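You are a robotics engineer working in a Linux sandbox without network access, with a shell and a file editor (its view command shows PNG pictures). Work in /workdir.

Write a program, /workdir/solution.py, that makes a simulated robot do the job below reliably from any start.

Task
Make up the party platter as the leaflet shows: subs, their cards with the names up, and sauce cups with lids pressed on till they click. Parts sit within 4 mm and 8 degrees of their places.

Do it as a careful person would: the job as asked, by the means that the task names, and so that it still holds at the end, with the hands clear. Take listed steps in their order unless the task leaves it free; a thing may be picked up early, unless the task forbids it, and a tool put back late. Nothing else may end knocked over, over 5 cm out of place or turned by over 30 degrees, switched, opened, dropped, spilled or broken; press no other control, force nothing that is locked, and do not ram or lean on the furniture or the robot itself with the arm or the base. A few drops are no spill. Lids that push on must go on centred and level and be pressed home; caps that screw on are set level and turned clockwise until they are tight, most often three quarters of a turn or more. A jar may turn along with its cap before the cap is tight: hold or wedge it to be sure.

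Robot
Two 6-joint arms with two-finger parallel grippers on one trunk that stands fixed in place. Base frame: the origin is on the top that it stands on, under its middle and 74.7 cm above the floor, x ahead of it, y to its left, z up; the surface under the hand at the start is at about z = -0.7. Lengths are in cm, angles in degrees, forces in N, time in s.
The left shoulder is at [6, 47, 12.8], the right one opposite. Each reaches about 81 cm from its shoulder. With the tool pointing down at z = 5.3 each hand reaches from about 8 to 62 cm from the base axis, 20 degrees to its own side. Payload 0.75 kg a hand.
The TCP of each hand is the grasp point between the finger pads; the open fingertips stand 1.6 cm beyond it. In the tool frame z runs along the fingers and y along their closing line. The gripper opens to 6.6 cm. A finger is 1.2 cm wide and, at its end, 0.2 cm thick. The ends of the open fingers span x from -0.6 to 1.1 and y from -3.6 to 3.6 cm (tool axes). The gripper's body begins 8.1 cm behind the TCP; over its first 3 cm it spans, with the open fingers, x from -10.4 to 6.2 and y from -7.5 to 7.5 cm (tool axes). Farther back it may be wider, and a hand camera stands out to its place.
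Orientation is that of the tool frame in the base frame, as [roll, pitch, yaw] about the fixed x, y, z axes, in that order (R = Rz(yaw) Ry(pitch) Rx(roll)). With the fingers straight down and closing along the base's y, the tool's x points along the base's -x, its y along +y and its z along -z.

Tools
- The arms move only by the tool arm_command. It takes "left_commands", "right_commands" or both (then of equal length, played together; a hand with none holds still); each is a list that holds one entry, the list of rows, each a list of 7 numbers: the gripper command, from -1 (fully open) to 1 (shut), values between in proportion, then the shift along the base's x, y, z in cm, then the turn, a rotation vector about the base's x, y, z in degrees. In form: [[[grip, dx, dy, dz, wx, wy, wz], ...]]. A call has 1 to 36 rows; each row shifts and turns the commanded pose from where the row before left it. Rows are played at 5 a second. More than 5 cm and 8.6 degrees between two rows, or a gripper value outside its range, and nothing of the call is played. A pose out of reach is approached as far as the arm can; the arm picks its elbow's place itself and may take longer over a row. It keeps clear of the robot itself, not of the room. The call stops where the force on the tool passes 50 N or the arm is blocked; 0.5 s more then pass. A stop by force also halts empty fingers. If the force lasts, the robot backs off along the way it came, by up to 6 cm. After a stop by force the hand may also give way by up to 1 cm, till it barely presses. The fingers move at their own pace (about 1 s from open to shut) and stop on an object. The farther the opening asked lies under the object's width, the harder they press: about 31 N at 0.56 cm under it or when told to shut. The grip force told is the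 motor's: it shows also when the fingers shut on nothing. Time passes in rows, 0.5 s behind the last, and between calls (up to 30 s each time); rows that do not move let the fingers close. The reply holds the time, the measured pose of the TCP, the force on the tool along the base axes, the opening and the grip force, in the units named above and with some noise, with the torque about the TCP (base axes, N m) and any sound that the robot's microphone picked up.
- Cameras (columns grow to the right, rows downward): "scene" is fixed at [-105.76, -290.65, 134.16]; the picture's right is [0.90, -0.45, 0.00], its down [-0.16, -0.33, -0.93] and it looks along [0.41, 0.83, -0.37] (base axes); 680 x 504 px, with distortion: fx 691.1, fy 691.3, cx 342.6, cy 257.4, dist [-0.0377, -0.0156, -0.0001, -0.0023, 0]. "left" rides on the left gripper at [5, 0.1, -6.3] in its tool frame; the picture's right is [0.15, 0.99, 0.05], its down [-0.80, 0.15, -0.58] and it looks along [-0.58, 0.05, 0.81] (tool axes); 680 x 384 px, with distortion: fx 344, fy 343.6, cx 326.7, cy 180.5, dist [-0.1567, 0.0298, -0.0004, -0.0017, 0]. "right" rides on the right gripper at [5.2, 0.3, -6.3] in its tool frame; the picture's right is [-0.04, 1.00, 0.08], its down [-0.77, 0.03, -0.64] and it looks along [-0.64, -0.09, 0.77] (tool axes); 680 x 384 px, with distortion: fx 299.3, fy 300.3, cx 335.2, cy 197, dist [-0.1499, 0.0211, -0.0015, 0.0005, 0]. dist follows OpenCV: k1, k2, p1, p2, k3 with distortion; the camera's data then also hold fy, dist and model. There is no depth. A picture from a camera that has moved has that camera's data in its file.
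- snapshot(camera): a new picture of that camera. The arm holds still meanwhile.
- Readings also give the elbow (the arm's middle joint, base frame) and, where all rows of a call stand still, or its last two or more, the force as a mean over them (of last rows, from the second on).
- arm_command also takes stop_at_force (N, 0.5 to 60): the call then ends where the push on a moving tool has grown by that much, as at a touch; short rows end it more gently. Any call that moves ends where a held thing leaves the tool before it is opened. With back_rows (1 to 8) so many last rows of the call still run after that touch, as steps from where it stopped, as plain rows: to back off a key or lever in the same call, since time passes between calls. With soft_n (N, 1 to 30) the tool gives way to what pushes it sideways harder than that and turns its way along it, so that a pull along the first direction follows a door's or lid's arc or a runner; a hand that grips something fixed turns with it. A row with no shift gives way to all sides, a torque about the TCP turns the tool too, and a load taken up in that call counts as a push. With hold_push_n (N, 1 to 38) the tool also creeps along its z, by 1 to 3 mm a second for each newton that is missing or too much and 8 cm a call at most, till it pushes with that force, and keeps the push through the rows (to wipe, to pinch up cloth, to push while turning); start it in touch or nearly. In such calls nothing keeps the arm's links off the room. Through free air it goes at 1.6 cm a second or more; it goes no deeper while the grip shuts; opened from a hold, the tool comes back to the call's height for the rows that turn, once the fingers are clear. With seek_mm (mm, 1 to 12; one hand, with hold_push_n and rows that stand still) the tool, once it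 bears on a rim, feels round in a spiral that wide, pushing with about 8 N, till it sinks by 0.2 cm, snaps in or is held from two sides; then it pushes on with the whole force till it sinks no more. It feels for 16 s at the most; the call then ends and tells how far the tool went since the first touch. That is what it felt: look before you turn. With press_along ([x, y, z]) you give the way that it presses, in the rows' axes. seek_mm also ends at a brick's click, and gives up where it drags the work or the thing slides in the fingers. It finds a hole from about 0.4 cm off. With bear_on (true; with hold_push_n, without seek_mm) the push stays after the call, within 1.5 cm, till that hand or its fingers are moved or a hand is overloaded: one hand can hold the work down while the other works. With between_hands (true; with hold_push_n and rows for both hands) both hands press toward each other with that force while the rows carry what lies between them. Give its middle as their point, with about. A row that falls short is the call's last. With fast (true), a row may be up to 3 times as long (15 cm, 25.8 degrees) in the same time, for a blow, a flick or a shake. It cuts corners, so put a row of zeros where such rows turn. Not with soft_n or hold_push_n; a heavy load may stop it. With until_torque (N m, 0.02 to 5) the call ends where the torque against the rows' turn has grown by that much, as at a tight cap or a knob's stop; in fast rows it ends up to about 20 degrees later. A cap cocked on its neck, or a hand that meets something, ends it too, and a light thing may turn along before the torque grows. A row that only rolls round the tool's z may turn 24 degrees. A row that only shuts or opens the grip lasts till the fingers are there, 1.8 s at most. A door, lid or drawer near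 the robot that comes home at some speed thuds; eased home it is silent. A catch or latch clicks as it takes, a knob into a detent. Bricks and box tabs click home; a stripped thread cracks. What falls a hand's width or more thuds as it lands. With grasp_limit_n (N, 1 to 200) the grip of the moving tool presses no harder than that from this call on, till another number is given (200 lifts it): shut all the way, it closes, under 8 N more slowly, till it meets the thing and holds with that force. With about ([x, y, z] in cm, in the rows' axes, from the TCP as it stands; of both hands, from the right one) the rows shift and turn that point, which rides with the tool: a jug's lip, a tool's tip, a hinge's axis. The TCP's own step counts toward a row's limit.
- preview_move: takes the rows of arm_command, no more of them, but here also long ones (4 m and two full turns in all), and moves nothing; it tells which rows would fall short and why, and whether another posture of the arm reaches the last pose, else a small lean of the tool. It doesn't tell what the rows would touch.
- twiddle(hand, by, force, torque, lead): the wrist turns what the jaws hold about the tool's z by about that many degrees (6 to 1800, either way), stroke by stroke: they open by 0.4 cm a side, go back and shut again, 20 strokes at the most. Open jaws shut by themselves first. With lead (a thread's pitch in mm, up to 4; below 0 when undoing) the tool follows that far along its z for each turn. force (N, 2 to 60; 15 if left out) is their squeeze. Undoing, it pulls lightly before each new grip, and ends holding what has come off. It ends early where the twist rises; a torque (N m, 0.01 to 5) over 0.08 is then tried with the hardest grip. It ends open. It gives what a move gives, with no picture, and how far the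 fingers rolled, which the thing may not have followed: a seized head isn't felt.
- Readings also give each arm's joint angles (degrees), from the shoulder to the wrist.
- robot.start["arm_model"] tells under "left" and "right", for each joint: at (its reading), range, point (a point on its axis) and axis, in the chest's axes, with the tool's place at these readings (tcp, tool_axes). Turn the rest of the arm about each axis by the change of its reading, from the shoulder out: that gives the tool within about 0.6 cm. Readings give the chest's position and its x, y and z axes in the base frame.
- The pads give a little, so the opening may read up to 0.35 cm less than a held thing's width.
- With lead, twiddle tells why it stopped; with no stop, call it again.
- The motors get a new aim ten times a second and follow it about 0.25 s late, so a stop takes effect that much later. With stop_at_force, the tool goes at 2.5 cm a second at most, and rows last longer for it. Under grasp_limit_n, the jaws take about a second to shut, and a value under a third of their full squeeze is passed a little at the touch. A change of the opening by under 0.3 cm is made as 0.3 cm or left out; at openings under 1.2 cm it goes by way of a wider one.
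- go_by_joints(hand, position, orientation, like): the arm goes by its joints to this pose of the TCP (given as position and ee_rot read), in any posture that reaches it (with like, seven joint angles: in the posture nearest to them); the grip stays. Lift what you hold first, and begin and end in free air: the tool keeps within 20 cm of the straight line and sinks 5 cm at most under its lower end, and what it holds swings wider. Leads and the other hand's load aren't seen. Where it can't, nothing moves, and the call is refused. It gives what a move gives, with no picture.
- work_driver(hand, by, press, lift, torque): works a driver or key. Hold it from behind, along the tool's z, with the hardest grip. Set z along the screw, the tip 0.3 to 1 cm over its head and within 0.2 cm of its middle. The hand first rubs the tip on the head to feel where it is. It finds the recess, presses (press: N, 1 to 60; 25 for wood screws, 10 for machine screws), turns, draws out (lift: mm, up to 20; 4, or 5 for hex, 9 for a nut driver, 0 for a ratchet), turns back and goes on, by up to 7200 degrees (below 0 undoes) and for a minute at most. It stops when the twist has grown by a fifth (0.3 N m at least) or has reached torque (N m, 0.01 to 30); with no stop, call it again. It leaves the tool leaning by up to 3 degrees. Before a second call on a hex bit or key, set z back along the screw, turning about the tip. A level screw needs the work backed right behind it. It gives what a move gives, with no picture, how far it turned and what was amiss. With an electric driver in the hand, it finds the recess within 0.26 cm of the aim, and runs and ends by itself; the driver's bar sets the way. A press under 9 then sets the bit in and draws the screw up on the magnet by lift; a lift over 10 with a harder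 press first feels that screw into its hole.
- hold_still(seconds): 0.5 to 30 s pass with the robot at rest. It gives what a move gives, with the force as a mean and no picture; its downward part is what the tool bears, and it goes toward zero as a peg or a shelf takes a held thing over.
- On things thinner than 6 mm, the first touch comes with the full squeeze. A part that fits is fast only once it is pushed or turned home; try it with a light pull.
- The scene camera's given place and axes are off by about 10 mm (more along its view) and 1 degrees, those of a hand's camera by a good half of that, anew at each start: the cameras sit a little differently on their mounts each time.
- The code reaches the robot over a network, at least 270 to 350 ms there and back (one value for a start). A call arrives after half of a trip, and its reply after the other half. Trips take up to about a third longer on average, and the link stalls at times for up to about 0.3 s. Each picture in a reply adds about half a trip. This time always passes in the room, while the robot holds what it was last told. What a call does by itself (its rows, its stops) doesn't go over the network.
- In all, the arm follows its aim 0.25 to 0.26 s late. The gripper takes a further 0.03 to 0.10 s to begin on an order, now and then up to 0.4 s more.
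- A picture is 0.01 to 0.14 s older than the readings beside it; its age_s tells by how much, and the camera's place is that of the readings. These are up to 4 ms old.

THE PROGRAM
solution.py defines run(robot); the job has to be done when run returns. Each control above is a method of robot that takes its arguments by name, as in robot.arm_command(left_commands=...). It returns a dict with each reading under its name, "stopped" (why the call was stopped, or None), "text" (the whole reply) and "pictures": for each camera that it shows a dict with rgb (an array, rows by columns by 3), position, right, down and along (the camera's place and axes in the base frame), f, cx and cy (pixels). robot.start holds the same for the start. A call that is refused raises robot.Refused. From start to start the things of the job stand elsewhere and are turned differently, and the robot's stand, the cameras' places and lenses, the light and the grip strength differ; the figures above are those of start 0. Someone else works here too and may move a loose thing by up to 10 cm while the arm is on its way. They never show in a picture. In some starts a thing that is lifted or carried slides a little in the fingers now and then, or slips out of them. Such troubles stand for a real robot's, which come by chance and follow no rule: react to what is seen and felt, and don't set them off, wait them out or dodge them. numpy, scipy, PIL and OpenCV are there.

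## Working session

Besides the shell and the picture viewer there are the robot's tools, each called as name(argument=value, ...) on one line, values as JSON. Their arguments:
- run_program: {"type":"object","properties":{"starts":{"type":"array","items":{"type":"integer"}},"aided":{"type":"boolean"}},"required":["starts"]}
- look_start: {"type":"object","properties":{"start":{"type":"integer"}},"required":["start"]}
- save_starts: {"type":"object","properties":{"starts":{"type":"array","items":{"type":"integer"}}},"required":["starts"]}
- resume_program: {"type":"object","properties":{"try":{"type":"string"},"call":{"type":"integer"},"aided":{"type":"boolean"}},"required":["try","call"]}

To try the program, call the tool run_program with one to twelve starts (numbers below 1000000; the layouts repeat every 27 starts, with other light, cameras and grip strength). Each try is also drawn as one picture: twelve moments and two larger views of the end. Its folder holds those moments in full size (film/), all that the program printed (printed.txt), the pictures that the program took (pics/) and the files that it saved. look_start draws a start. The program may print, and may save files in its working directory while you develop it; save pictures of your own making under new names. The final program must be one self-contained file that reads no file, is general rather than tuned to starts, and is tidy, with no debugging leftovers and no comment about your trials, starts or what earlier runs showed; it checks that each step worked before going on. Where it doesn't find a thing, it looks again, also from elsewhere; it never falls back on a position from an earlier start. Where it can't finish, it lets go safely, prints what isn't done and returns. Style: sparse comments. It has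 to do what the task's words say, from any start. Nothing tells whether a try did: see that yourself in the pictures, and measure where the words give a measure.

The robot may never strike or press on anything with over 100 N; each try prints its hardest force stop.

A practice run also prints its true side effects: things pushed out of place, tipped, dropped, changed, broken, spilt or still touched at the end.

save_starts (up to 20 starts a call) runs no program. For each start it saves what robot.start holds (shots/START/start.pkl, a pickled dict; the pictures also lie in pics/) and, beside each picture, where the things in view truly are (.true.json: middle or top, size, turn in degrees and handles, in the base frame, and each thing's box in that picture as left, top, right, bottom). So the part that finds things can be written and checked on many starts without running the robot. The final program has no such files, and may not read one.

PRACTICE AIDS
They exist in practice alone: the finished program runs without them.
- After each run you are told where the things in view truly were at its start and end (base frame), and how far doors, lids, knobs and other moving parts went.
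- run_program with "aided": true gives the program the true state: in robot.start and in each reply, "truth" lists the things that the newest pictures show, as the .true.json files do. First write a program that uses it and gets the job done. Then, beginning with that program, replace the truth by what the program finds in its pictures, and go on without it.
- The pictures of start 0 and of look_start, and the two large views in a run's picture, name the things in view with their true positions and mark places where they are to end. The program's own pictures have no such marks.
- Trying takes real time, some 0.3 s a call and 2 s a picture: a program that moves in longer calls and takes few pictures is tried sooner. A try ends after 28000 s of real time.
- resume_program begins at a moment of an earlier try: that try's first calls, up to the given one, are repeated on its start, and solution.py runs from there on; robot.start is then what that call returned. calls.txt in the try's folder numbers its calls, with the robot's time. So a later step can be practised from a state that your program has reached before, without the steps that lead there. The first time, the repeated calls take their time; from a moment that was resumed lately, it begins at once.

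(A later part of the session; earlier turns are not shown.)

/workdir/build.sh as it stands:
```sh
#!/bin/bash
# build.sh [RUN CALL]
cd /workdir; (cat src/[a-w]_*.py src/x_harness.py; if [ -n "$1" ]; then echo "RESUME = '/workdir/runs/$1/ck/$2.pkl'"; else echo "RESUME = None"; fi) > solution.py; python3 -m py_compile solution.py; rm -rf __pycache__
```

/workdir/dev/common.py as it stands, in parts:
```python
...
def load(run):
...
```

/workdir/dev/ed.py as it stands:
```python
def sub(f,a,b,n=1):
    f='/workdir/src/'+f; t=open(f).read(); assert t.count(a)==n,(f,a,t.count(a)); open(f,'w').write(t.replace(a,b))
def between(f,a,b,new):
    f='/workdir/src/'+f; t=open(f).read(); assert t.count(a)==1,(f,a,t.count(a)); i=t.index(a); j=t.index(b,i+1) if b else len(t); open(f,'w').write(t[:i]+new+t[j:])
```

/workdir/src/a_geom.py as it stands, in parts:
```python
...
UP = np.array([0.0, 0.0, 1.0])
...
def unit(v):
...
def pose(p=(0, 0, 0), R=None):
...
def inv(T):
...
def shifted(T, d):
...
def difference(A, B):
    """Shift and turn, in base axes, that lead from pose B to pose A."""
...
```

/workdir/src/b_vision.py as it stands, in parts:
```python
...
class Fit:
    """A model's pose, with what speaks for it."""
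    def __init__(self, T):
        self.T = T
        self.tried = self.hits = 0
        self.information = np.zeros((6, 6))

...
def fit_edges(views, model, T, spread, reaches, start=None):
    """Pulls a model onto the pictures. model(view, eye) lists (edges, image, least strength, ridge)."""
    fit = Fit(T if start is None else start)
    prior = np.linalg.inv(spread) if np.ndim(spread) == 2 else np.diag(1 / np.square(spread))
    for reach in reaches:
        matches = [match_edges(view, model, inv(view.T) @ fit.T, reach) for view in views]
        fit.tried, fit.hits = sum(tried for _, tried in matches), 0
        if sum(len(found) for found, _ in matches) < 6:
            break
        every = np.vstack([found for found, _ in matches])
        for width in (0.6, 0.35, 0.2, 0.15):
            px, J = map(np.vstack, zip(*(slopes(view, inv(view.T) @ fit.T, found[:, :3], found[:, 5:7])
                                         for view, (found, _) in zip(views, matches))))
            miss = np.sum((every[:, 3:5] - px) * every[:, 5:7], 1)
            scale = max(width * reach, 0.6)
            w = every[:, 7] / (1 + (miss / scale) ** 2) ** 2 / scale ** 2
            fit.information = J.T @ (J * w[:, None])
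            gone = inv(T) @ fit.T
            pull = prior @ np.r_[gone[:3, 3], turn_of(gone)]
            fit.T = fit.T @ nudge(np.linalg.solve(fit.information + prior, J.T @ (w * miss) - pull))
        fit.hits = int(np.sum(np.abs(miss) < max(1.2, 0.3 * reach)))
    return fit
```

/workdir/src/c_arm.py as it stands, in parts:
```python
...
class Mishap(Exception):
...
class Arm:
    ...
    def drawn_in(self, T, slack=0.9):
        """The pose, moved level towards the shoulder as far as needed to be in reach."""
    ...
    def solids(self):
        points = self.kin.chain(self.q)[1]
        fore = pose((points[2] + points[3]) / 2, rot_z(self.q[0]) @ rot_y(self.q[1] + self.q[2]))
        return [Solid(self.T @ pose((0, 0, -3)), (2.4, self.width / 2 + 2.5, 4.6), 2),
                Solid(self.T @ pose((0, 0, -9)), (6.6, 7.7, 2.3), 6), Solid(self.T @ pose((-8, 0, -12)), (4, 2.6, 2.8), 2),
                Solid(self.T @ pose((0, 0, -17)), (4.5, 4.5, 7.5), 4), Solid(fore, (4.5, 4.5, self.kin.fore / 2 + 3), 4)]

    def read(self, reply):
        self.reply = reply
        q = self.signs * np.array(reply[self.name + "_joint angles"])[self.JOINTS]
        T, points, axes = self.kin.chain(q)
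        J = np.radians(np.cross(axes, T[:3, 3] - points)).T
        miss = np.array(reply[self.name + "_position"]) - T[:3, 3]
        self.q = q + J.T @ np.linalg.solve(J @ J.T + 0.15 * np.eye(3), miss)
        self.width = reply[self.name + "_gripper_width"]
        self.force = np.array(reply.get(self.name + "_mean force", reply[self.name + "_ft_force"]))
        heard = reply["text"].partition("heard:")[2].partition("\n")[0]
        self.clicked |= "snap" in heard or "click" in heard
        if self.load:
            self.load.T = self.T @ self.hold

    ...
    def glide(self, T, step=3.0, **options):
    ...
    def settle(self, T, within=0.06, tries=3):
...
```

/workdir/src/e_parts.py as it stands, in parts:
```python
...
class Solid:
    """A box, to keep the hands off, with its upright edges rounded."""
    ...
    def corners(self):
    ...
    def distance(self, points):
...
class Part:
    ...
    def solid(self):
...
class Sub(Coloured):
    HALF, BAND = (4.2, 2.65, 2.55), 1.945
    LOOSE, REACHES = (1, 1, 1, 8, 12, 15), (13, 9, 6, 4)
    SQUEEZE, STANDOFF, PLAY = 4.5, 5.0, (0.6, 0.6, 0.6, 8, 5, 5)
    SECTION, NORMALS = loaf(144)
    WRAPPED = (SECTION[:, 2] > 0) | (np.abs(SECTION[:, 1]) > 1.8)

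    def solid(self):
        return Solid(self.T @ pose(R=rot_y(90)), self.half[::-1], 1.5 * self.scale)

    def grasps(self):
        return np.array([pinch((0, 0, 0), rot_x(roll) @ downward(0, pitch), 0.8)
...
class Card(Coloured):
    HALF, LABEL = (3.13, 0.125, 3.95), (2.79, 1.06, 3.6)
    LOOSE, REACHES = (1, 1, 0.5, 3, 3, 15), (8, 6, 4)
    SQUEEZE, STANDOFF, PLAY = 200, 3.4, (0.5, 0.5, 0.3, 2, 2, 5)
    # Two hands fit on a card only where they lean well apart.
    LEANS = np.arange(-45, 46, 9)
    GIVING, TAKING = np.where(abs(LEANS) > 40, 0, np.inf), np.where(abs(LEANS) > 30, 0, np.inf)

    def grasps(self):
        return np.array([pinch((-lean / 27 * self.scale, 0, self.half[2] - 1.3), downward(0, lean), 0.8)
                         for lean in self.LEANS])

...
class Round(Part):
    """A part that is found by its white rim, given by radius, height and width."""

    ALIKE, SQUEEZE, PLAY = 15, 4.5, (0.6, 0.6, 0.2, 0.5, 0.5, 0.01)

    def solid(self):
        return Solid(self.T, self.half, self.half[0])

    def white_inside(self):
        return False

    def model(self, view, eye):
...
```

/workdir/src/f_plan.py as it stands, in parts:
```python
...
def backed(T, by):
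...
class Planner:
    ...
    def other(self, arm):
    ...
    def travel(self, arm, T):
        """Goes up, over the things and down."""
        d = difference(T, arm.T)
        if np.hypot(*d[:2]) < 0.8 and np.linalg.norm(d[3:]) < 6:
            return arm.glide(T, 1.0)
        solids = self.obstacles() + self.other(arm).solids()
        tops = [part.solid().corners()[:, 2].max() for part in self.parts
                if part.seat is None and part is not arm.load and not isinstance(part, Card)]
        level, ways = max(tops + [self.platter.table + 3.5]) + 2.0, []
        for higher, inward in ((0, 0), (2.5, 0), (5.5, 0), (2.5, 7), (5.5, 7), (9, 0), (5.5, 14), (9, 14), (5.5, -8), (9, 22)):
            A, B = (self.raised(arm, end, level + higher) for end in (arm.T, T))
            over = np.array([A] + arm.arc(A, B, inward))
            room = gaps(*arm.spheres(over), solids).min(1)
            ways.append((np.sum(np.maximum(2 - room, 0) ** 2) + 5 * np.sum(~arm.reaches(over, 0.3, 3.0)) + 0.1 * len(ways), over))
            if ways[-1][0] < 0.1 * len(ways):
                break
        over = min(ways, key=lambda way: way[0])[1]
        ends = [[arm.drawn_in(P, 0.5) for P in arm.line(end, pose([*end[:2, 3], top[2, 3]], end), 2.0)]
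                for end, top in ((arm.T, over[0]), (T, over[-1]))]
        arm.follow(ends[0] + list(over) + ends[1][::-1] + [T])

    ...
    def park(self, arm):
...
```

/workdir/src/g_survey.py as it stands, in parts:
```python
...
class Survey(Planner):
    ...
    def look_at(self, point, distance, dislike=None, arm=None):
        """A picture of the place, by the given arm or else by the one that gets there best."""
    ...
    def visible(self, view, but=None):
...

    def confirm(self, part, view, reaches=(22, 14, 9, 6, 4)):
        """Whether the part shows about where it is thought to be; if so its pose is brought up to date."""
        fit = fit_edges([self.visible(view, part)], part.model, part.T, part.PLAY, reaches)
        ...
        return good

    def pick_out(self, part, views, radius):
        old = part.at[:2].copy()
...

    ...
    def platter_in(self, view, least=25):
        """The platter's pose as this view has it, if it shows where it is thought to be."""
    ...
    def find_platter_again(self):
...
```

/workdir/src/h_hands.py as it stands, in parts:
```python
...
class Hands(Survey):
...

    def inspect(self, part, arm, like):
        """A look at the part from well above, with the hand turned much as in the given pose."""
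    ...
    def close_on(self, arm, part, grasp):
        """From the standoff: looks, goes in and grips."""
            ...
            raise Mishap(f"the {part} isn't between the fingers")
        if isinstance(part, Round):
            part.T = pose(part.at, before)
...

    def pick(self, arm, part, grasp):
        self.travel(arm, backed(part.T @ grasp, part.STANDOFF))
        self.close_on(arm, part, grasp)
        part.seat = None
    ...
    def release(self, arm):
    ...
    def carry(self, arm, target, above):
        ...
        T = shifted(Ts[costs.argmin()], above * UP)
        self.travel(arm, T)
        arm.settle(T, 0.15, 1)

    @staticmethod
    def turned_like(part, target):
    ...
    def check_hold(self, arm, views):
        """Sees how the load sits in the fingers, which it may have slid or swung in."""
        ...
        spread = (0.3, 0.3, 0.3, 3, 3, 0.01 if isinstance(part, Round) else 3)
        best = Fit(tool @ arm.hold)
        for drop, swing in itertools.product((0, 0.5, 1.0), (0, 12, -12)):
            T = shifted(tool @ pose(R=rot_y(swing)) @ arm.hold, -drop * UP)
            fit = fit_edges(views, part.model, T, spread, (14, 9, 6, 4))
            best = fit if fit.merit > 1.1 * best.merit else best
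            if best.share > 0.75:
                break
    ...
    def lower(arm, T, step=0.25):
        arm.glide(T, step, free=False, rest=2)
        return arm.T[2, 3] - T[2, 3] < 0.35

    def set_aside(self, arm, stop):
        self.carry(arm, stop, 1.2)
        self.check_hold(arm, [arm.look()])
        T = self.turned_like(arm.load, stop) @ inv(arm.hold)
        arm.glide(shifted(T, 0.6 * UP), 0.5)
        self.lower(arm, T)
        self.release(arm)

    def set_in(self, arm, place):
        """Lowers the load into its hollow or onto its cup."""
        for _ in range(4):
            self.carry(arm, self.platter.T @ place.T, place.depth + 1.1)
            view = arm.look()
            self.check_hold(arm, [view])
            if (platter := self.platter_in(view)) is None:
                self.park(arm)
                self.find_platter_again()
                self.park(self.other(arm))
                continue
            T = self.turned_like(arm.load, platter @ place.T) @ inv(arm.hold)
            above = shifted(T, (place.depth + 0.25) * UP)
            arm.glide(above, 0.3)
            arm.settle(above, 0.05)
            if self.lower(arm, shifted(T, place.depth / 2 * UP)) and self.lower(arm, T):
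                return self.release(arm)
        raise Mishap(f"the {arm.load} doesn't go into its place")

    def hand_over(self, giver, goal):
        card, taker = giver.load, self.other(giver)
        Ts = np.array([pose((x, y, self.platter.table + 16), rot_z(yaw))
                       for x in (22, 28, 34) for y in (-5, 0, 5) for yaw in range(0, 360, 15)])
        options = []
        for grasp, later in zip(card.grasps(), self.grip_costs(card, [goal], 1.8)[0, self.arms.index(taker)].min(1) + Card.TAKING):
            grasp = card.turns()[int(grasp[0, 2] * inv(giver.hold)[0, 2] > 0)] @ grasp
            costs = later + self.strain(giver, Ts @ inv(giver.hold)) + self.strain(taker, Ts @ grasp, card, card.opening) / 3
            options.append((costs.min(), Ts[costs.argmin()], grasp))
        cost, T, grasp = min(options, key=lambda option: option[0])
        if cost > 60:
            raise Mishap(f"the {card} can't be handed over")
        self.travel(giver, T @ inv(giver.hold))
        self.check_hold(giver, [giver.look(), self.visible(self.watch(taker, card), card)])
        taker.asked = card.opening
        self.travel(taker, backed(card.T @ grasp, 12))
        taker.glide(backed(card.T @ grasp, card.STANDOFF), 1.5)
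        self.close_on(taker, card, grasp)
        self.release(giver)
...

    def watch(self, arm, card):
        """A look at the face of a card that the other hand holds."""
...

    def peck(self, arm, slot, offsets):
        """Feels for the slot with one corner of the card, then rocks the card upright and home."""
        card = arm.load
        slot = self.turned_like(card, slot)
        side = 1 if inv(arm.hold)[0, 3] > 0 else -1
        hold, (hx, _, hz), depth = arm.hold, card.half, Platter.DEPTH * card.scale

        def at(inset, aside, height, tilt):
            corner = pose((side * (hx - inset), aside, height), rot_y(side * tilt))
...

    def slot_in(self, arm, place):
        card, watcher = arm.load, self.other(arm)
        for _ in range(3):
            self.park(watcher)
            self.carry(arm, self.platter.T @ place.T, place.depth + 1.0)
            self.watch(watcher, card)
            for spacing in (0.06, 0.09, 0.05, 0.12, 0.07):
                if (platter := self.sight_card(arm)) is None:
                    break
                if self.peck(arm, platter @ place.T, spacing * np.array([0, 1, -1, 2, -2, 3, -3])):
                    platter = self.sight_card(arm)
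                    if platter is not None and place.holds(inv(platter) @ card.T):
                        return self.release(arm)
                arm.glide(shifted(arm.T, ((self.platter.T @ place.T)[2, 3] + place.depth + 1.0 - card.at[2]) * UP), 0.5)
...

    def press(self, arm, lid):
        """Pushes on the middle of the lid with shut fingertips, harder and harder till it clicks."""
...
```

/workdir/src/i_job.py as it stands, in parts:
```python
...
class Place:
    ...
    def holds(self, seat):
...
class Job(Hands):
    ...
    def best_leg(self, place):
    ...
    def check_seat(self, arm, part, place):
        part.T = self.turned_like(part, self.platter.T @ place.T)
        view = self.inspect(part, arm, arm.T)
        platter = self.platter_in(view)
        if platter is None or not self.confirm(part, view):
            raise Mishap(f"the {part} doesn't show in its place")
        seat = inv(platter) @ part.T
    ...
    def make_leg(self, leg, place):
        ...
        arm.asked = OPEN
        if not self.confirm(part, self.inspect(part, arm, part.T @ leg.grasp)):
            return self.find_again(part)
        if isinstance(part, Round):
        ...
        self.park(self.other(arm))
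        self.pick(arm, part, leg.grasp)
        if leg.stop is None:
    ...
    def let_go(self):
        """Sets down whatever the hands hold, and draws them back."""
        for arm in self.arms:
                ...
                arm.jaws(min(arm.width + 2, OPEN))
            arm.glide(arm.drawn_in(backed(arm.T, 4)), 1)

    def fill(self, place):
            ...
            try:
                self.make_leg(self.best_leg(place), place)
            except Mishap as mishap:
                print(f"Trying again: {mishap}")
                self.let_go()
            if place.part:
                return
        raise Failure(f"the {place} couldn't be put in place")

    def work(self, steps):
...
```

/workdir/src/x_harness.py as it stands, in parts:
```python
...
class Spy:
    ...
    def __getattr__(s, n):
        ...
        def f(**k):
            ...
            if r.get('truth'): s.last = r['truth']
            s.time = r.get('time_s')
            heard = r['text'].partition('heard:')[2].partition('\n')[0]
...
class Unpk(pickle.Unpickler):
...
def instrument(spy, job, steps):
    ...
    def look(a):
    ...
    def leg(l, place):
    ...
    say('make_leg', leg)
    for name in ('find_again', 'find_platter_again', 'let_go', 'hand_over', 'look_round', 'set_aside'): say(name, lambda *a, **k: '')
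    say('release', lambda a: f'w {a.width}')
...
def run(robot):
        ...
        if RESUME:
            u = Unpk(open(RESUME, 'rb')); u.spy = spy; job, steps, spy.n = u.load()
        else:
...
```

View /tmp/m.png

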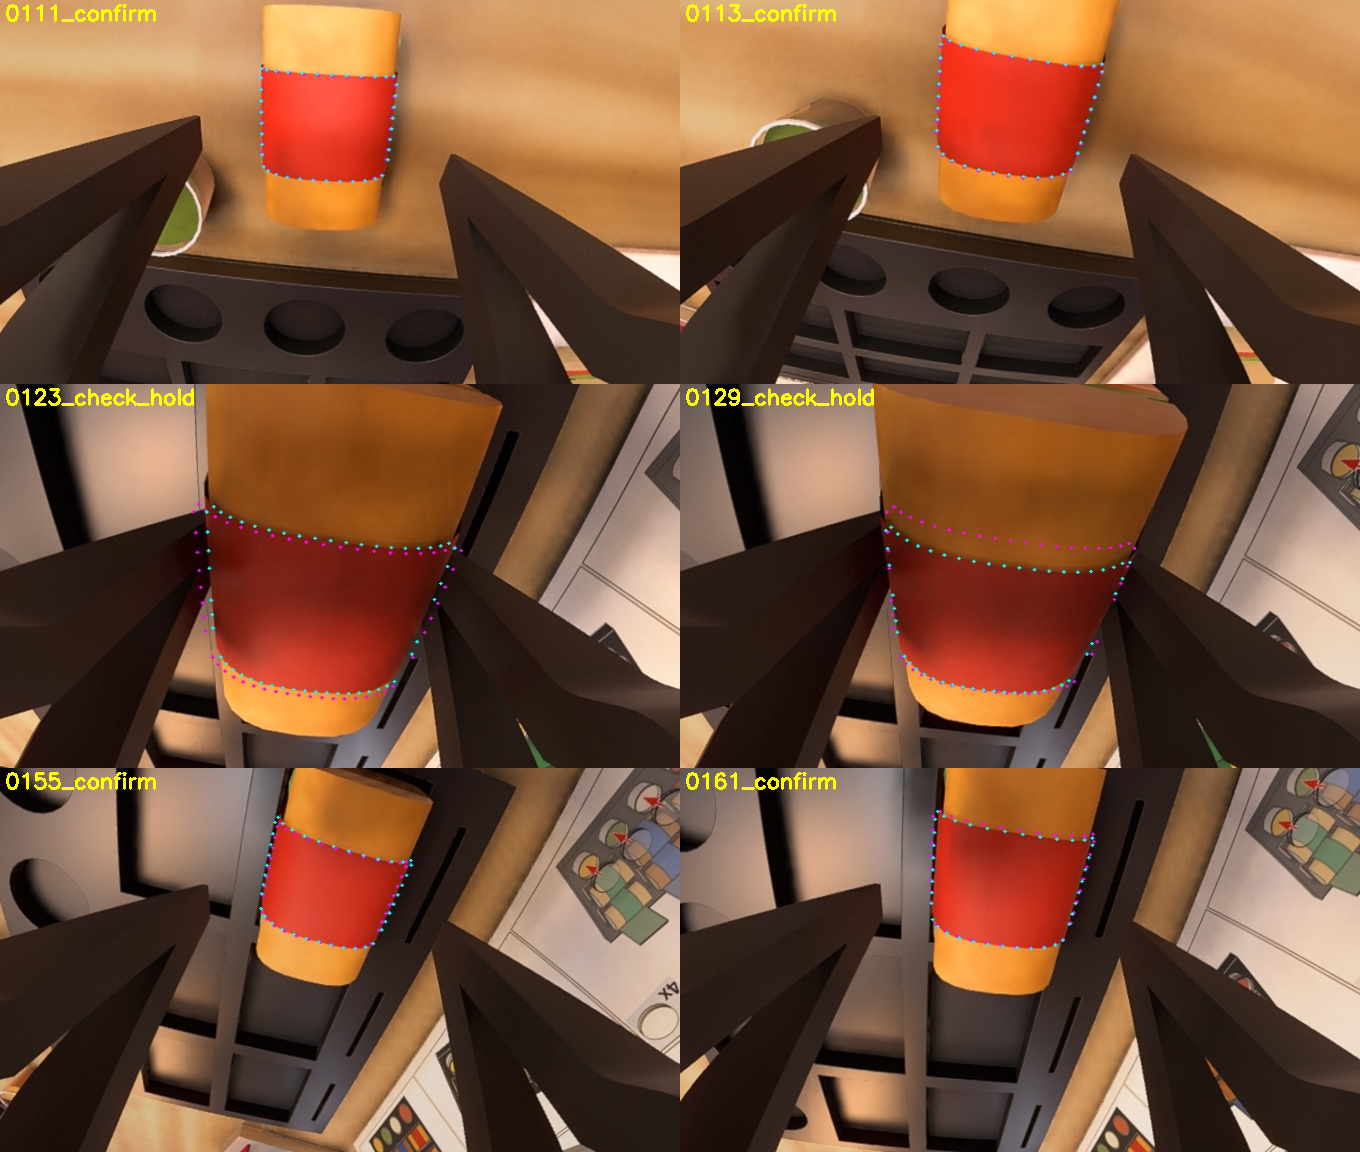

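```bash
cd /workdir/dev; python3 - <<'E'
from ed import *
sub('b_vision.py','''        self.tried = self.hits = 0
''','''        self.tried = self.hits = self.least_share = 0
''')
sub('b_vision.py','''        fit.hits = int(np.sum(np.abs(miss) < max(1.2, 0.3 * reach)))
''','''        fit.hits = int(np.sum(np.abs(miss) < max(1.2, 0.3 * reach)))
        near = np.split(np.abs(miss) < 2.5, np.cumsum([len(found) for found, _ in matches]))
        fit.least_share = min((hit.sum() + 3) / (tried + 4) for hit, (_, tried) in zip(near, matches))
''')
between('c_arm.py','        return [Solid(self.T @ pose((0, 0, -3))','    def read(','''        boxes = [((0, 0, -9), (6.6, 7.7, 2.0), 6), ((-8, 0, -12), (4, 2.6, 2.8), 2), ((0, 0, -17), (4.5, 4.5, 7.5), 4)]
        for side in (1, -1):
            boxes += [((0.2, side * (self.width / 2 + y), z), (x, y, height), 0)
                      for x, y, z, height in ((0.9, 0.4, 0.7, 0.9), (1.5, 0.9, -1.4, 1.2), (2.5, 1.8, -5.0, 2.4))]
        return [Solid(self.T @ pose(at), half, rounding) for at, half, rounding in boxes] + [
            Solid(fore, (4.5, 4.5, self.kin.fore / 2 + 3), 4)]

''')
between('g_survey.py','    def confirm(','    def pick_out(','''    def confirm(self, part, views):
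        """Whether the part shows about where it is thought to be; if so its pose is brought up to date."""
        fit = fit_edges([self.visible(view, part) for view in views], part.model, part.T, part.PLAY, (22, 14, 9, 6, 5))
        if good := fit.least_share > 0.6 and fit.hits > 20:
            part.T, part.fit = fit.T, fit
        return good

''')
between('h_hands.py','    def inspect(','        if isinstance(part, Round):','''    def close_on(self, arm, part, grasp, side_view):
        """From the standoff: looks, goes in and grips."""
        arm.settle(backed(part.T @ grasp, part.STANDOFF), 0.15, 1)
        before = part.T
        if not self.confirm(part, [arm.look(), side_view]):
            raise Mishap(f"the {part} isn't between the fingers")
''')
sub('h_hands.py','''    def pick(self, arm, part, grasp):
        self.travel(arm, backed(part.T @ grasp, part.STANDOFF))
        self.close_on(arm, part, grasp)''','''    def pick(self, arm, part, grasp, side_view):
        self.travel(arm, backed(part.T @ grasp, part.STANDOFF))
        self.close_on(arm, part, grasp, side_view)''')
sub('h_hands.py','''        best = Fit(tool @ arm.hold)
''','''        best, views = Fit(tool @ arm.hold), [self.visible(view, part) for view in views]
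''')
sub('h_hands.py','''(14, 9, 6, 4))
            best = fit if fit.merit > 1.1 * best.merit else best
            if best.share > 0.75:''','''(16, 10, 6, 5))
            best = fit if fit.merit > 1.1 * best.merit else best
            if best.least_share > 0.72:''')
sub('h_hands.py','T[2, 3] < 0.35','T[2, 3] < 0.42')
between('h_hands.py','    def set_aside(','            T = self.turned_like(arm.load, platter','''    def set_aside(self, arm, stop):
        self.carry(arm, stop, 1.5)
        self.check_hold(arm, [arm.look(), self.watch(self.other(arm), arm.load)])
        T = self.turned_like(arm.load, stop) @ inv(arm.hold)
        arm.glide(shifted(T, 0.6 * UP), 0.5)
        self.lower(arm, T)
        self.release(arm)

    def watch(self, arm, part):
        """A look at what the other hand holds, from where little hides it and across that hand's own view."""
        holder = self.other(arm)
        marks, own = part.solid().corners()[::3, None], unit((holder.T @ holder.mount)[:3, 3] - part.at)
        solids = holder.solids() + [p.solid() for p in self.parts if 0 < np.linalg.norm(p.at - part.at) < 16]

        def dislike(Ts):
            eyes = (Ts @ arm.mount)[:, :3, 3]
            rays = marks + (eyes[:, None, None] - marks) * np.linspace(0.1, 0.8, 12)[:, None]
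            hidden, way = np.min([solid.distance(rays) for solid in solids], (0, 3)) < 0, unit(eyes - part.at)
            return 7 * hidden.mean(1) + 3 * (way @ own) ** 2 - part.BROADSIDE * np.abs(way @ part.T[:3, 1])

        return self.look_at(part.at, 19, dislike, arm)

    def align(self, own, across):
        """Ties two views together by the platter. Gives its pose as the hand that took the first is to meet it."""
        platter, seen = self.platter_in(own), self.platter_in(across)
        if platter is None or seen is None:
            return seen if platter is None else platter
        across.T = platter @ inv(seen) @ across.T
        return platter

    def hover(self, arm, place):
        """Brings the load over its place and looks with both hands. Gives the platter's pose."""
        for _ in range(3):
            self.park(self.other(arm))
            self.carry(arm, self.platter.T @ place.T, place.depth + 1.2)
            views = [self.watch(self.other(arm), arm.load), arm.look()][::-1]
            platter = self.align(*views)
            self.check_hold(arm, views)
            if platter is not None:
                return platter
            self.park(self.other(arm))
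            self.park(arm)
            self.find_platter_again()
        raise Mishap("the platter doesn't show")

    def set_in(self, arm, place):
        """Lowers the load into its hollow or onto its cup."""
        for _ in range(3):
            platter = self.hover(arm, place)
''')
between('h_hands.py','    def watch(self, arm, card):','    def peck(','')
sub('h_hands.py','''        self.check_hold(giver, [giver.look(), self.visible(self.watch(taker, card), card)])
''','''        side_view = self.watch(taker, card)
        self.check_hold(giver, [giver.look(), side_view])
''')
sub('h_hands.py','self.close_on(taker, card, grasp)','self.close_on(taker, card, grasp, side_view)')
between('h_hands.py','    def slot_in(','    def press(','''    def slot_in(self, arm, place):
        card = arm.load
        for spacing in (0.06, 0.09, 0.05, 0.12, 0.07) * 2:
            if self.peck(arm, self.hover(arm, place) @ place.T, spacing * np.array([0, 1, -1, 2, -2, 3, -3])):
                views = [arm.look(), self.other(arm).look()]
                platter = self.align(*views)
                self.check_hold(arm, views)
                if platter is not None and place.holds(inv(platter) @ card.T):
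                    return self.release(arm)
            arm.glide(shifted(arm.T, 1.5 * UP), 0.5)
        raise Mishap(f"the {card} doesn't go into its slot")

''')
between('i_job.py','        view = self.inspect(part, arm, arm.T)','''            raise Mishap(f"the {part} doesn't show in its''','''        views = [arm.look(), self.other(arm).look()]
        platter = self.align(*views)
        if platter is None or not self.confirm(part, views):
''')
sub('i_job.py','''        if not self.confirm(part, self.inspect(part, arm, part.T @ leg.grasp)):
''','''        side_view = self.look_at(part.at, 15, lambda Ts: 3 * (Ts[:, :3, 1] @ (before @ leg.grasp)[:3, 1]) ** 2, arm)
        if not self.confirm(part, [side_view]):
''')
sub('i_job.py','''            arm.glide(arm.drawn_in(backed(arm.T, 4)), 1)
''','')
sub('i_job.py','''                self.make_leg(self.best_leg(place), place)
            except Mishap as mishap:
                print(f"Trying again: {mishap}")
                self.let_go()
''','''                self.let_go()
                self.make_leg(self.best_leg(place), place)
            except Mishap as mishap:
                print(f"Trying again: {mishap}")
''')
sub('i_job.py','hold, and draws them back.','hold.')
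sub('e_parts.py','SQUEEZE, STANDOFF, PLAY = 4.5, 5.0,','SQUEEZE, STANDOFF, BROADSIDE, PLAY = 4.5, 5.0, 3,')
sub('e_parts.py','SQUEEZE, STANDOFF, PLAY = 200, 3.4,','SQUEEZE, STANDOFF, BROADSIDE, PLAY = 200, 3.4, 6,')
sub('e_parts.py','ALIKE, SQUEEZE, PLAY = 15, 4.5,','ALIKE, SQUEEZE, BROADSIDE, PLAY = 15, 4.5, 0,')
sub('x_harness.py',"'find_platter_again', 'let_go', ","'find_platter_again', ")
E
cd ..; ./build.sh 020_start0 109
```

```text
(no output)
```

resume_program(try="020_start0", call=109, aided=true)

```text
start 0: the program ran to its end; ended at 166 s after 2 calls; force stops 0; side effects: none; picture: runs/021_start0/film.png
truly, at the start (base frame, cm): party platter middle [35.4, -4.3, 0.1], turned -88.0 degrees; ham sub middle [12.6, -1.2, 1.8], turned 5.0 degrees; ham sub middle [44.1, 43.9, 2.3], turned -166.0 degrees; ham card middle [41.7, -28.9, 3.6], turned -102.0 degrees; turkey sub middle [31.3, 20.2, 3.0], turned 2.0 degrees; turkey sub middle [41.3, 20.1, 3.0], turned 88.0 degrees; turkey card middle [51.0, -30.9, 3.6], turned -102.0 degrees; veggie sub middle [43.7, 31.0, 3.0], turned 176.0 degrees; veggie sub middle [24.3, 34.8, 3.0], turned 32.0 degrees; veggie card middle [46.3, -29.9, 3.6], turned -102.0 degrees; marinara sauce cup middle [28.2, -60.7, 1.0], turned -17.0 degrees; garlic sauce cup middle [19.7, -35.0, 1.0], turned -59.0 degrees; pesto sauce cup middle [17.9, -9.0, 1.0], turned -93.0 degrees; sauce lid middle [25.4, -48.9, -0.2], turned -170.0 degrees; sauce lid middle [59.9, -48.9, -0.2], turned 13.0 degrees; sauce lid middle [43.5, -44.8, -0.2], turned -66.0 degrees
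truly, at the end (base frame, cm): party platter middle [35.4, -4.3, 0.1], turned -88.0 degrees; ham sub middle [12.6, -1.2, 1.8], turned 5.0 degrees; ham sub middle [44.1, 43.9, 2.3], turned -166.0 degrees; ham card middle [41.7, -28.9, 3.6], turned -102.0 degrees; turkey sub middle [31.3, 20.2, 3.0], turned 2.0 degrees; turkey sub middle [41.3, 20.1, 3.0], turned 88.0 degrees; turkey card middle [51.0, -30.9, 3.6], turned -102.0 degrees; veggie sub middle [43.7, 31.0, 3.0], turned 176.0 degrees; veggie sub middle [24.3, 34.8, 3.0], turned 32.0 degrees; veggie card middle [46.3, -29.9, 3.6], turned -102.0 degrees; marinara sauce cup middle [28.2, -60.7, 1.0], turned -17.0 degrees; garlic sauce cup middle [19.7, -35.0, 1.0], turned -59.0 degrees; pesto sauce cup middle [17.9, -9.0, 1.0], turned -93.0 degrees; honey mustard sauce cup middle [18.8, -26.7, 1.0], turned -168.0 degrees; sauce lid middle [25.4, -48.9, -0.2], turned -170.0 degrees; sauce lid middle [59.9, -48.9, -0.2], turned 13.0 degrees
FAILED TypeError("Hands.pick() missing 1 required positional argument: 'side_view'")
```

```bash
cd /workdir/dev; python3 - <<'E'
from ed import *
sub('i_job.py','self.pick(arm, part, leg.grasp)','self.pick(arm, part, leg.grasp, side_view)')
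sub('f_plan.py','< 0.8 and np.linalg.norm(d[3:]) < 6:','< 2.5 and np.linalg.norm(d[3:]) < 14:')
sub('h_hands.py','''        for _ in range(3):
            self.park(self.other(arm))
            self.carry(''','''        for _ in range(3):
            self.carry(''')
sub('h_hands.py','''        self.travel(arm, T)
        arm.settle(T, 0.15, 1)
''','''        if np.linalg.norm(difference(T, arm.T) / np.repeat([5, 20], 3)) > 1:
            self.park(self.other(arm))
        self.travel(arm, T)
        arm.settle(T, 0.15, 1)
''')
E
cd ..; ./build.sh 020_start0 109
```

```text
(no output)
```

resume_program(try="020_start0", call=109, aided=true)

```text
start 0: the program ran to its end; ended at 853 s after 365 calls; force stops 0; side effects: none; picture: runs/022_start0/film.png
truly, at the start (base frame, cm): party platter middle [35.4, -4.3, 0.1], turned -88.0 degrees; ham sub middle [12.6, -1.2, 1.8], turned 5.0 degrees; ham sub middle [44.1, 43.9, 2.3], turned -166.0 degrees; ham card middle [41.7, -28.9, 3.6], turned -102.0 degrees; turkey sub middle [31.3, 20.2, 3.0], turned 2.0 degrees; turkey sub middle [41.3, 20.1, 3.0], turned 88.0 degrees; turkey card middle [51.0, -30.9, 3.6], turned -102.0 degrees; veggie sub middle [43.7, 31.0, 3.0], turned 176.0 degrees; veggie sub middle [24.3, 34.8, 3.0], turned 32.0 degrees; veggie card middle [46.3, -29.9, 3.6], turned -102.0 degrees; marinara sauce cup middle [28.2, -60.7, 1.0], turned -17.0 degrees; garlic sauce cup middle [19.7, -35.0, 1.0], turned -59.0 degrees; pesto sauce cup middle [17.9, -9.0, 1.0], turned -93.0 degrees; sauce lid middle [25.4, -48.9, -0.2], turned -170.0 degrees; sauce lid middle [59.9, -48.9, -0.2], turned 13.0 degrees; sauce lid middle [43.5, -44.8, -0.2], turned -66.0 degrees
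truly, at the end (base frame, cm): party platter middle [35.6, -4.4, 0.1], turned -88.0 degrees; ham sub middle [41.2, 6.3, 2.2], turned -87.0 degrees; ham sub middle [33.9, 5.9, 2.2], turned 93.0 degrees; ham card middle [47.9, 6.0, 1.2], turned 93.0 degrees; turkey sub middle [41.7, -4.3, 2.2], turned 92.0 degrees; turkey sub middle [34.3, -4.4, 2.2], turned 92.0 degrees; turkey card middle [51.0, -30.9, 3.6], turned -102.0 degrees; veggie sub middle [41.9, -14.4, 2.2], turned 91.0 degrees; veggie sub middle [34.7, -14.9, 2.2], turned -89.0 degrees; veggie card middle [46.3, -29.9, 3.6], turned -102.0 degrees; marinara sauce cup middle [28.2, -60.7, 1.0], turned -17.0 degrees; garlic sauce cup middle [19.7, -35.0, 1.0], turned -59.0 degrees; pesto sauce cup middle [17.9, -9.0, 1.0], turned -93.0 degrees; honey mustard sauce cup middle [18.8, -26.7, 1.0], turned -168.0 degrees; sauce lid middle [25.4, -48.9, -0.2], turned -170.0 degrees; sauce lid middle [59.9, -48.9, -0.2], turned 13.0 degrees
FAILED Failure("the ham card couldn't be put in place")
```

```bash
cd /workdir; f=$(ls -d runs/*|tail -1)/out.txt; grep -v "platter_in\|  move " $f | cut -c1-150 | head -60; tail -5 $f
```

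```text
109 make_leg == ham sub left cost 0.7 last True at [12.66 -1.07  1.74] lean 0 t 0
111     confirm ham sub l 1 52 1.0 [0.02 0.29 0.23 3.15 0.32 0.5 ] | err [0.01 0.11 0.26] yaw 1 tilt 3/0
114     confirm ham sub l 1 68 0.74 [-0.01 -0.24 -0.19 -2.17 -1.87 -0.06] | err [ 0.01 -0.13  0.07] yaw 1 tilt 2/0
125     check_hold ham sub l 1 49 0.77 [ 0.05 -0.16 -0.2  -0.85  1.85 -0.53] | err [-0.06 -0.09 -0.21] yaw 0 tilt 2/2
131 release w 4.98
135     confirm ham sub l 1 67 0.91 [-0.05  0.25  0.11 -0.45 -2.32  0.99] | err [-0.11  0.21  0.18] yaw 1 tilt 2/0
135 make_leg == ham sub left cost 1.9 last True at [43.76 44.29  2.22] lean 24 t None
138     confirm ham sub l 1 40 1.0 [-0.05  0.16  0.15 -0.5   0.92  0.05] | err [-0.46  0.24  0.16] yaw 1 tilt 25/21
141     confirm ham sub l 1 69 0.88 [ 0.04 -0.1  -0.16  2.09 -0.49  0.47] | err [-0.42  0.14  0.  ] yaw 1 tilt 23/21
152     check_hold ham sub l 1 65 0.92 [-0.   -0.05 -0.2  -0.41 -1.06 -0.47] | err [-0.12 -0.05 -0.16] yaw -0 tilt 1/2
155 release w 5.17
159     confirm ham sub l 1 75 0.93 [-0.01  0.1   0.11 -0.96 -0.9   1.34] | err [-0.12  0.07  0.18] yaw 1 tilt 1/0
159 make_leg == turkey sub left cost 1.9 last True at [31.22 20.51  2.94] lean 18 t None
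162     confirm turkey sub l 1 46 1.0 [-0.06  0.1   0.07  2.01  0.32  0.49] | err [-0.22  0.1   0.1 ] yaw 1 tilt 2/0
165     confirm turkey sub l 1 86 0.99 [ 0.01 -0.04 -0.03  2.65  0.11 -0.06] | err [-0.21  0.06  0.06] yaw 1 tilt 5/0
174     check_hold turkey sub l 1 76 0.83 [ 0.01 -0.02 -0.03  0.49 -2.45  0.13] | err [ 0.12  0.08 -0.02] yaw 0 tilt 3/5
180 release w 5.21
184     confirm turkey sub l 1 92 1.0 [ 0.32 -0.22  0.06  0.91 -0.43 -0.19] | err [0.06 0.06 0.13] yaw 0 tilt 1/0
184 make_leg == turkey sub left cost 1.8 last True at [41.17 20.53  2.9 ] lean 9 t None
187     confirm turkey sub l 1 46 1.0 [-0.12 -0.02  0.08 -0.32 -0.26 -0.06] | err [-0.32  0.1   0.07] yaw 0 tilt 0/0
189     confirm turkey sub l 1 82 0.95 [ 0.08 -0.01 -0.14 -0.87  2.75 -0.48] | err [-0.24  0.1  -0.07] yaw -0 tilt 3/0
200     check_hold turkey sub l 4 48 0.76 [ 0.09  0.   -0.02  0.14  0.54  0.56] | err [ 0.15  0.01 -0.11] yaw 0 tilt 0/2
206 release w 5.02
210     confirm turkey sub l 1 68 0.96 [-0.07  0.08 -0.03 -0.72 -0.68  0.59] | err [-0.03  0.04  0.04] yaw 1 tilt 1/0
210 make_leg == veggie sub left cost 4.6 last False at [43.5  31.44  2.89] lean 1 t None
213     confirm veggie sub l 1 46 1.0 [ 0.03  0.07  0.03  0.81 -0.51 -0.23] | err [-0.24  0.19  0.01] yaw 0 tilt 2/0
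216     confirm veggie sub l 1 86 1.0 [ 0.01 -0.06 -0.1   1.25 -1.3  -0.04] | err [-0.22  0.13 -0.09] yaw 0 tilt 3/0
223 set_aside 
228     check_hold veggie sub l 1 51 0.8 [-0.01  0.03 -0.04 -0.16  1.77 -0.34] | err [-0.1  -0.14 -0.06] yaw 1 tilt 2/3
230 release w 5.09
232 make_leg == veggie sub right cost 0.6 last True at [13.5   1.4   1.78] lean 0 t 417.9
235     confirm veggie sub r 1 52 0.96 [0.08 0.06 0.09 0.24 0.27 0.27] | err [ 0.01 -0.15  0.15] yaw 0 tilt 0/0
238     confirm veggie sub r 1 112 0.98 [-0.07  0.01 -0.09  1.01 -0.32 -0.08] | err [-0.06 -0.14  0.06] yaw 0 tilt 1/0
250     check_hold veggie sub r 1 67 0.78 [ 0.    0.24 -0.2   2.25  0.82  0.08] | err [ 0.18  0.38 -0.27] yaw 0 tilt 3/1
256 release w 5.13
260     confirm veggie sub r 1 111 1.0 [ 0.01  0.05  0.04 -0.27 -0.61 -0.99] | err [0.18 0.01 0.11] yaw 0 tilt 1/0
260 make_leg == veggie sub left cost 5.4 last False at [24.03 35.05  2.91] lean 1 t None
263     confirm veggie sub l 1 48 1.0 [-0.05  0.12  0.08  1.45  0.35  0.07] | err [-0.39  0.06  0.07] yaw 0 tilt 2/0
265     confirm veggie sub l 1 89 0.97 [ 0.06 -0.05 -0.09  2.92  0.84  0.29] | err [-0.33  0.   -0.02] yaw 0 tilt 5/0
272 set_aside 
277     check_hold veggie sub l 1 47 0.77 [-0.05  0.05  0.01  0.36  2.26 -0.34] | err [-0.09 -0.12  0.02] yaw 1 tilt 2/4
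279 release w 5.09
281 make_leg == veggie sub right cost 1.3 last True at [13.47  1.52  1.78] lean 0 t 522.1
284     confirm veggie sub r 1 54 1.0 [ 0.11 -0.06  0.11  0.03 -1.14  0.03] | err [ 0.01 -0.15  0.18] yaw 1 tilt 1/0
287     confirm veggie sub r 1 109 0.96 [-0.05 -0.   -0.13  1.11  0.26 -0.02] | err [-0.05 -0.15  0.05] yaw 1 tilt 1/0
298     check_hold veggie sub r 1 70 0.83 [-0.01 -0.06 -0.09  0.67  1.69  0.82] | err [ 0.15  0.15 -0.04] yaw 1 tilt 2/1
302 release w 4.98
306     confirm veggie sub r 1 103 0.9 [-0.03 -0.11 -0.01  0.68 -0.12 -0.09] | err [0.04 0.03 0.07] yaw 1 tilt 1/0
306 make_leg == ham card right cost 3.1 last True at [ 42.07 -28.56   3.48] lean 36 t None
309     confirm ham card r 1 182 1.0 [-0.1  -0.01  0.05 -0.31  0.43 -0.26] | err [0.2  0.02 0.02] yaw 1 tilt 0/0
312     confirm ham card r 1 269 0.97 [ 0.02  0.01 -0.06  0.08  0.28 -0.31] | err [ 0.22  0.03 -0.04] yaw 0 tilt 1/0
322     check_hold ham card r 1 95 0.91 [ 0.08  0.06  0.05 -0.39 -1.45 -0.44] | err [-0.01  0.12 -0.  ] yaw 1 tilt 2/0
330     check_hold ham card r 1 93 0.89 [ 0.01 -0.01 -0.01 -0.1  -0.22  0.02] | err [0.03 0.19 0.05] yaw 1 tilt 1/1
335     check_hold ham card r 1 97 0.92 [ 0.01  0.01 -0.02 -0.03 -0.12 -0.02] | err [ 0.01  0.23 -0.01] yaw 0 tilt 0/2
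343     check_hold ham card r 1 93 0.89 [-0.   -0.    0.01  0.02  0.02 -0.04] | err [0.05 0.17 0.03] yaw 1 tilt 0/2
348     check_hold ham card r 1 93 0.89 [ 0.01 -0.   -0.   -0.07 -0.17  0.07] | err [ 0.06  0.14 -0.06] yaw 0 tilt 0/2
356     check_hold ham card r 1 93 0.89 [-0.01 -0.    0.    0.11  0.07 -0.01] | err [ 0.04  0.12 -0.02] yaw 0 tilt 0/2
362     check_hold ham card r 1 92 0.88 [-0.02 -0.01  0.01 -0.03  0.26 -0.01] | err [ 0.01  0.17 -0.06] yaw 0 tilt 0/2
373     check_hold ham card r 1 94 0.9 [ 0.   -0.    0.   -0.   -0.05 -0.02] | err [ 0.02  0.2  -0.01] yaw 0 tilt 0/1
384     check_hold ham card r 1 92 0.88 [ 0.01 -0.01  0.   -0.05 -0.06  0.03] | err [0.02 0.09 0.01] yaw 0 tilt 0/2
    self.fill(max(empty, key=lambda place: self.best_leg(place).cost))
    ~~~~~~~~~^^^^^^^^^^^^^^^^^^^^^^^^^^^^^^^^^^^^^^^^^^^^^^^^^^^^^^^^^
  File "solution.py", line 1916, in fill
    raise Failure(f"the {place} couldn't be put in place")
<run_path>.Failure: the ham card couldn't be put in place
```

```bash
cd /workdir/runs/022_start0; awk '$1>=313 && $1<=365 || /Trying/' out.txt | uniq | cut -c1-130 | head -44; python3 ../../dev/mont.py /tmp/m.png 2 1 ov/0321_ch* ov/0322_ch*
```

```text
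315       move 6 [ 0.05  0.02  0.02  0.17 -0.08  0.02] F [ 6.  5. -1.] 
322     platter_in  r 1 60 0.91 [ 0.01  0.03  0.02 -0.08 -0.01  0.18] | err [-0.03  0.04  0.02] yaw 0 tilt 0/0
322     platter_in  l 1 34 1.0 [ 0.05  0.01  0.   -0.01 -0.    0.15] | err [0.01 0.02 0.  ] yaw 0 tilt 0/0
322     check_hold ham card r 1 95 0.91 [ 0.08  0.06  0.05 -0.39 -1.45 -0.44] | err [-0.01  0.12 -0.  ] yaw 1 tilt 2/0
326       move 6 [ 0.01 -0.06  0.17  0.09 -0.02  0.06] F [1. 1. 2.] 
327       move 13 [ 0.1  -0.08  0.15  0.46 -0.33 -0.18] F [-8. -8. -1.] 
328       move 4 [ 0.15 -0.02  0.3   0.36 -0.25  0.05] F [-8. -8. -1.] 
330     platter_in  r 1 61 0.9 [-0.01  0.05  0.03 -0.03  0.02  0.18] | err [-0.04  0.06  0.03] yaw 0 tilt 0/0
330     platter_in  l 1 34 1.0 [ 0.05  0.01  0.   -0.   -0.    0.15] | err [0.01 0.02 0.  ] yaw 0 tilt 0/0
330     check_hold ham card r 1 93 0.89 [ 0.01 -0.01 -0.01 -0.1  -0.22  0.02] | err [0.03 0.19 0.05] yaw 1 tilt 1/1
335     platter_in  r 1 58 0.88 [ 0.01  0.05  0.   -0.07  0.04  0.21] | err [-0.03  0.06  0.  ] yaw 1 tilt 0/0
335     platter_in  l 1 34 1.0 [ 0.    0.    0.   -0.01 -0.    0.14] | err [-0.04  0.01  0.  ] yaw 0 tilt 0/0
335     check_hold ham card r 1 97 0.92 [ 0.01  0.01 -0.02 -0.03 -0.12 -0.02] | err [ 0.01  0.23 -0.01] yaw 0 tilt 0/2
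339       move 6 [ 0.1  -0.05  0.05 -0.13 -0.09  0.12] F [-0. -0.  2.] 
340       move 13 [ 0.22 -0.08  0.12  0.42  0.06 -0.31] F [-8. -8. -1.] 
341       move 4 [ 0.2  -0.03  0.19  0.05 -0.27  0.1 ] F [-8. -8. -1.] 
343     platter_in  r 1 61 0.9 [-0.01  0.03  0.04 -0.07  0.01  0.19] | err [-0.05  0.04  0.04] yaw 0 tilt 0/0
343     platter_in  l 1 34 1.0 [ 0.01 -0.    0.   -0.01  0.    0.13] | err [-0.03  0.01  0.  ] yaw 0 tilt 0/0
343     check_hold ham card r 1 93 0.89 [-0.   -0.    0.01  0.02  0.02 -0.04] | err [0.05 0.17 0.03] yaw 1 tilt 0/2
348     platter_in  r 1 53 0.85 [-0.03  0.02  0.02 -0.07  0.02  0.2 ] | err [-0.07  0.03  0.02] yaw 1 tilt 0/0
348     platter_in  l 1 34 1.0 [ 0.    0.    0.   -0.01 -0.    0.13] | err [-0.03  0.01  0.  ] yaw 0 tilt 0/0
348     check_hold ham card r 1 93 0.89 [ 0.01 -0.   -0.   -0.07 -0.17  0.07] | err [ 0.06  0.14 -0.06] yaw 0 tilt 0/2
352       move 6 [ 0.02 -0.01  0.11  0.06 -0.01 -0.03] F [-0.  0.  2.] 
353       move 13 [ 0.15 -0.21  0.11 -0.07 -0.1  -0.04] F [-8. -8. -1.] 
354       move 4 [ 0.2  -0.07  0.24  0.25 -0.16 -0.11] F [-6. -6. -0.] 
356     platter_in  r 1 61 0.91 [-0.    0.03  0.03 -0.06  0.01  0.18] | err [-0.04  0.04  0.03] yaw 0 tilt 0/0
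356     platter_in  l 1 34 1.0 [ 0.01  0.01  0.   -0.01 -0.    0.12] | err [-0.02  0.02  0.  ] yaw 0 tilt 0/0
356     check_hold ham card r 1 93 0.89 [-0.01 -0.    0.    0.11  0.07 -0.01] | err [ 0.04  0.12 -0.02] yaw 0 tilt 0/2
362     platter_in  r 1 60 0.9 [-0.03  0.04  0.01 -0.04  0.01  0.2 ] | err [-0.07  0.05  0.01] yaw 1 tilt 0/0
362     platter_in  l 1 34 1.0 [ 0.04 -0.01  0.   -0.01 -0.    0.16] | err [-0.    0.01  0.  ] yaw 0 tilt 0/0
362     check_hold ham card r 1 92 0.88 [-0.02 -0.01  0.01 -0.03  0.26 -0.01] | err [ 0.01  0.17 -0.06] yaw 0 tilt 0/2
Trying again: the ham card doesn't go into its slot
Trying again: there is no way to take the ham card
```

View /tmp/m.png

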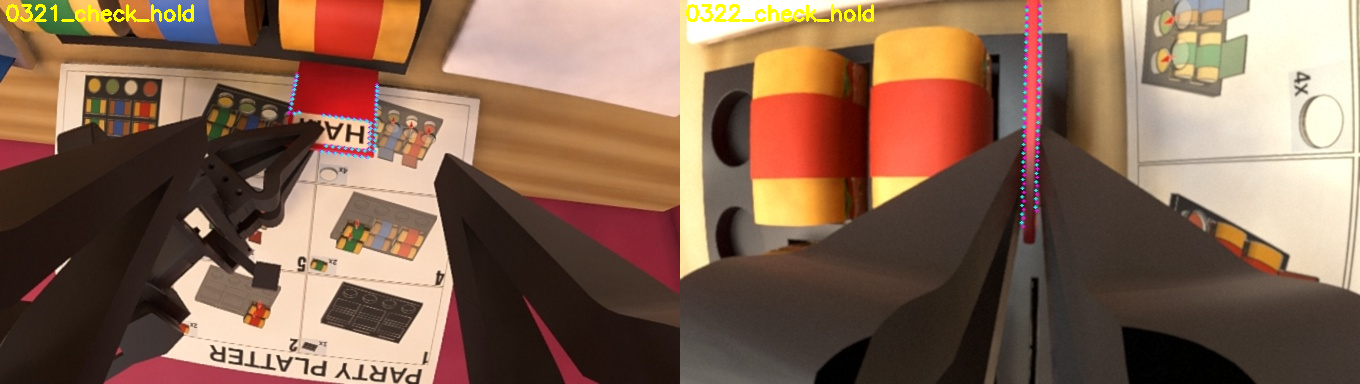

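```bash
cd /workdir/dev; python3 - <<'E'
from ed import *
sub('h_hands.py','''        slot = self.turned_like(card, slot)
''','')
sub('h_hands.py','def peck(self, arm, slot, offsets)','def peck(self, arm, target, offsets)')
sub('h_hands.py','''Platter.DEPTH * card.scale
''','''Platter.DEPTH * card.scale
        slot = backed(self.turned_like(card, target), hz - depth)
''')
sub('x_harness.py',"s.time = r.get('time_s')","s.time = r.get('time_s') or s.time")
sub('x_harness.py',"job, steps, spy.n = u.load()","job, steps, spy.n = u.load()")
E
cd ..; ./build.sh 022_start0 306; sed -n '1p;$p' runs/022_start0/calls.txt | cut -c1-100; ls runs/022_start0/pics | head -3
```

```text
1 1.3 s arm_command
474 852.8 s snapshot
137_left.json
137_left.png
140_left.json
```

resume_program(try="022_start0", call=306, aided=true)

```text
start 0: the program ran to its end; ended at 909 s after 152 calls; force stops 0; side effects: pp marinara is still touched; picture: runs/023_start0/film.png
truly, at the start (base frame, cm): party platter middle [35.4, -4.3, 0.1], turned -88.0 degrees; ham sub middle [12.6, -1.2, 1.8], turned 5.0 degrees; ham sub middle [44.1, 43.9, 2.3], turned -166.0 degrees; ham card middle [41.7, -28.9, 3.6], turned -102.0 degrees; turkey sub middle [31.3, 20.2, 3.0], turned 2.0 degrees; turkey sub middle [41.3, 20.1, 3.0], turned 88.0 degrees; turkey card middle [51.0, -30.9, 3.6], turned -102.0 degrees; veggie sub middle [43.7, 31.0, 3.0], turned 176.0 degrees; veggie sub middle [24.3, 34.8, 3.0], turned 32.0 degrees; veggie card middle [46.3, -29.9, 3.6], turned -102.0 degrees; marinara sauce cup middle [28.2, -60.7, 1.0], turned -17.0 degrees; garlic sauce cup middle [19.7, -35.0, 1.0], turned -59.0 degrees; pesto sauce cup middle [17.9, -9.0, 1.0], turned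 -93.0 degrees; sauce lid middle [25.4, -48.9, -0.2], turned -170.0 degrees; sauce lid middle [59.9, -48.9, -0.2], turned 13.0 degrees; sauce lid middle [43.5, -44.8, -0.2], turned -66.0 degrees
truly, at the end (base frame, cm): party platter middle [35.5, -4.6, 0.1], turned -89.0 degrees; ham sub middle [41.3, 6.0, 2.2], turned -88.0 degrees; ham sub middle [33.9, 5.7, 2.2], turned 92.0 degrees; ham card middle [46.7, 6.0, 3.6], turned 91.0 degrees; turkey sub middle [41.6, -4.6, 2.2], turned 91.0 degrees; turkey sub middle [34.2, -4.6, 2.2], turned 92.0 degrees; turkey card middle [46.6, -4.3, 3.6], turned 91.0 degrees; veggie sub middle [41.7, -14.7, 2.2], turned 90.0 degrees; veggie sub middle [34.5, -15.1, 2.2], turned -89.0 degrees; veggie card middle [46.8, -14.7, 3.6], turned -89.0 degrees; marinara sauce cup middle [26.6, -48.7, 20.6], turned 9.0 degrees; garlic sauce cup middle [19.7, -35.0, 1.0], turned -59.0 degrees; pesto sauce cup middle [17.9, -9.0, 1.0], turned -93.0 degrees; honey mustard sauce cup middle [18.8, -26.7, 1.0], turned -168.0 degrees; sauce lid middle [25.4, -48.9, -0.2], turned -170.0 degrees; sauce lid middle [59.9, -48.9, -0.2], turned 13.0 degrees
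FAILED Failure("the platter can't be found again")
```

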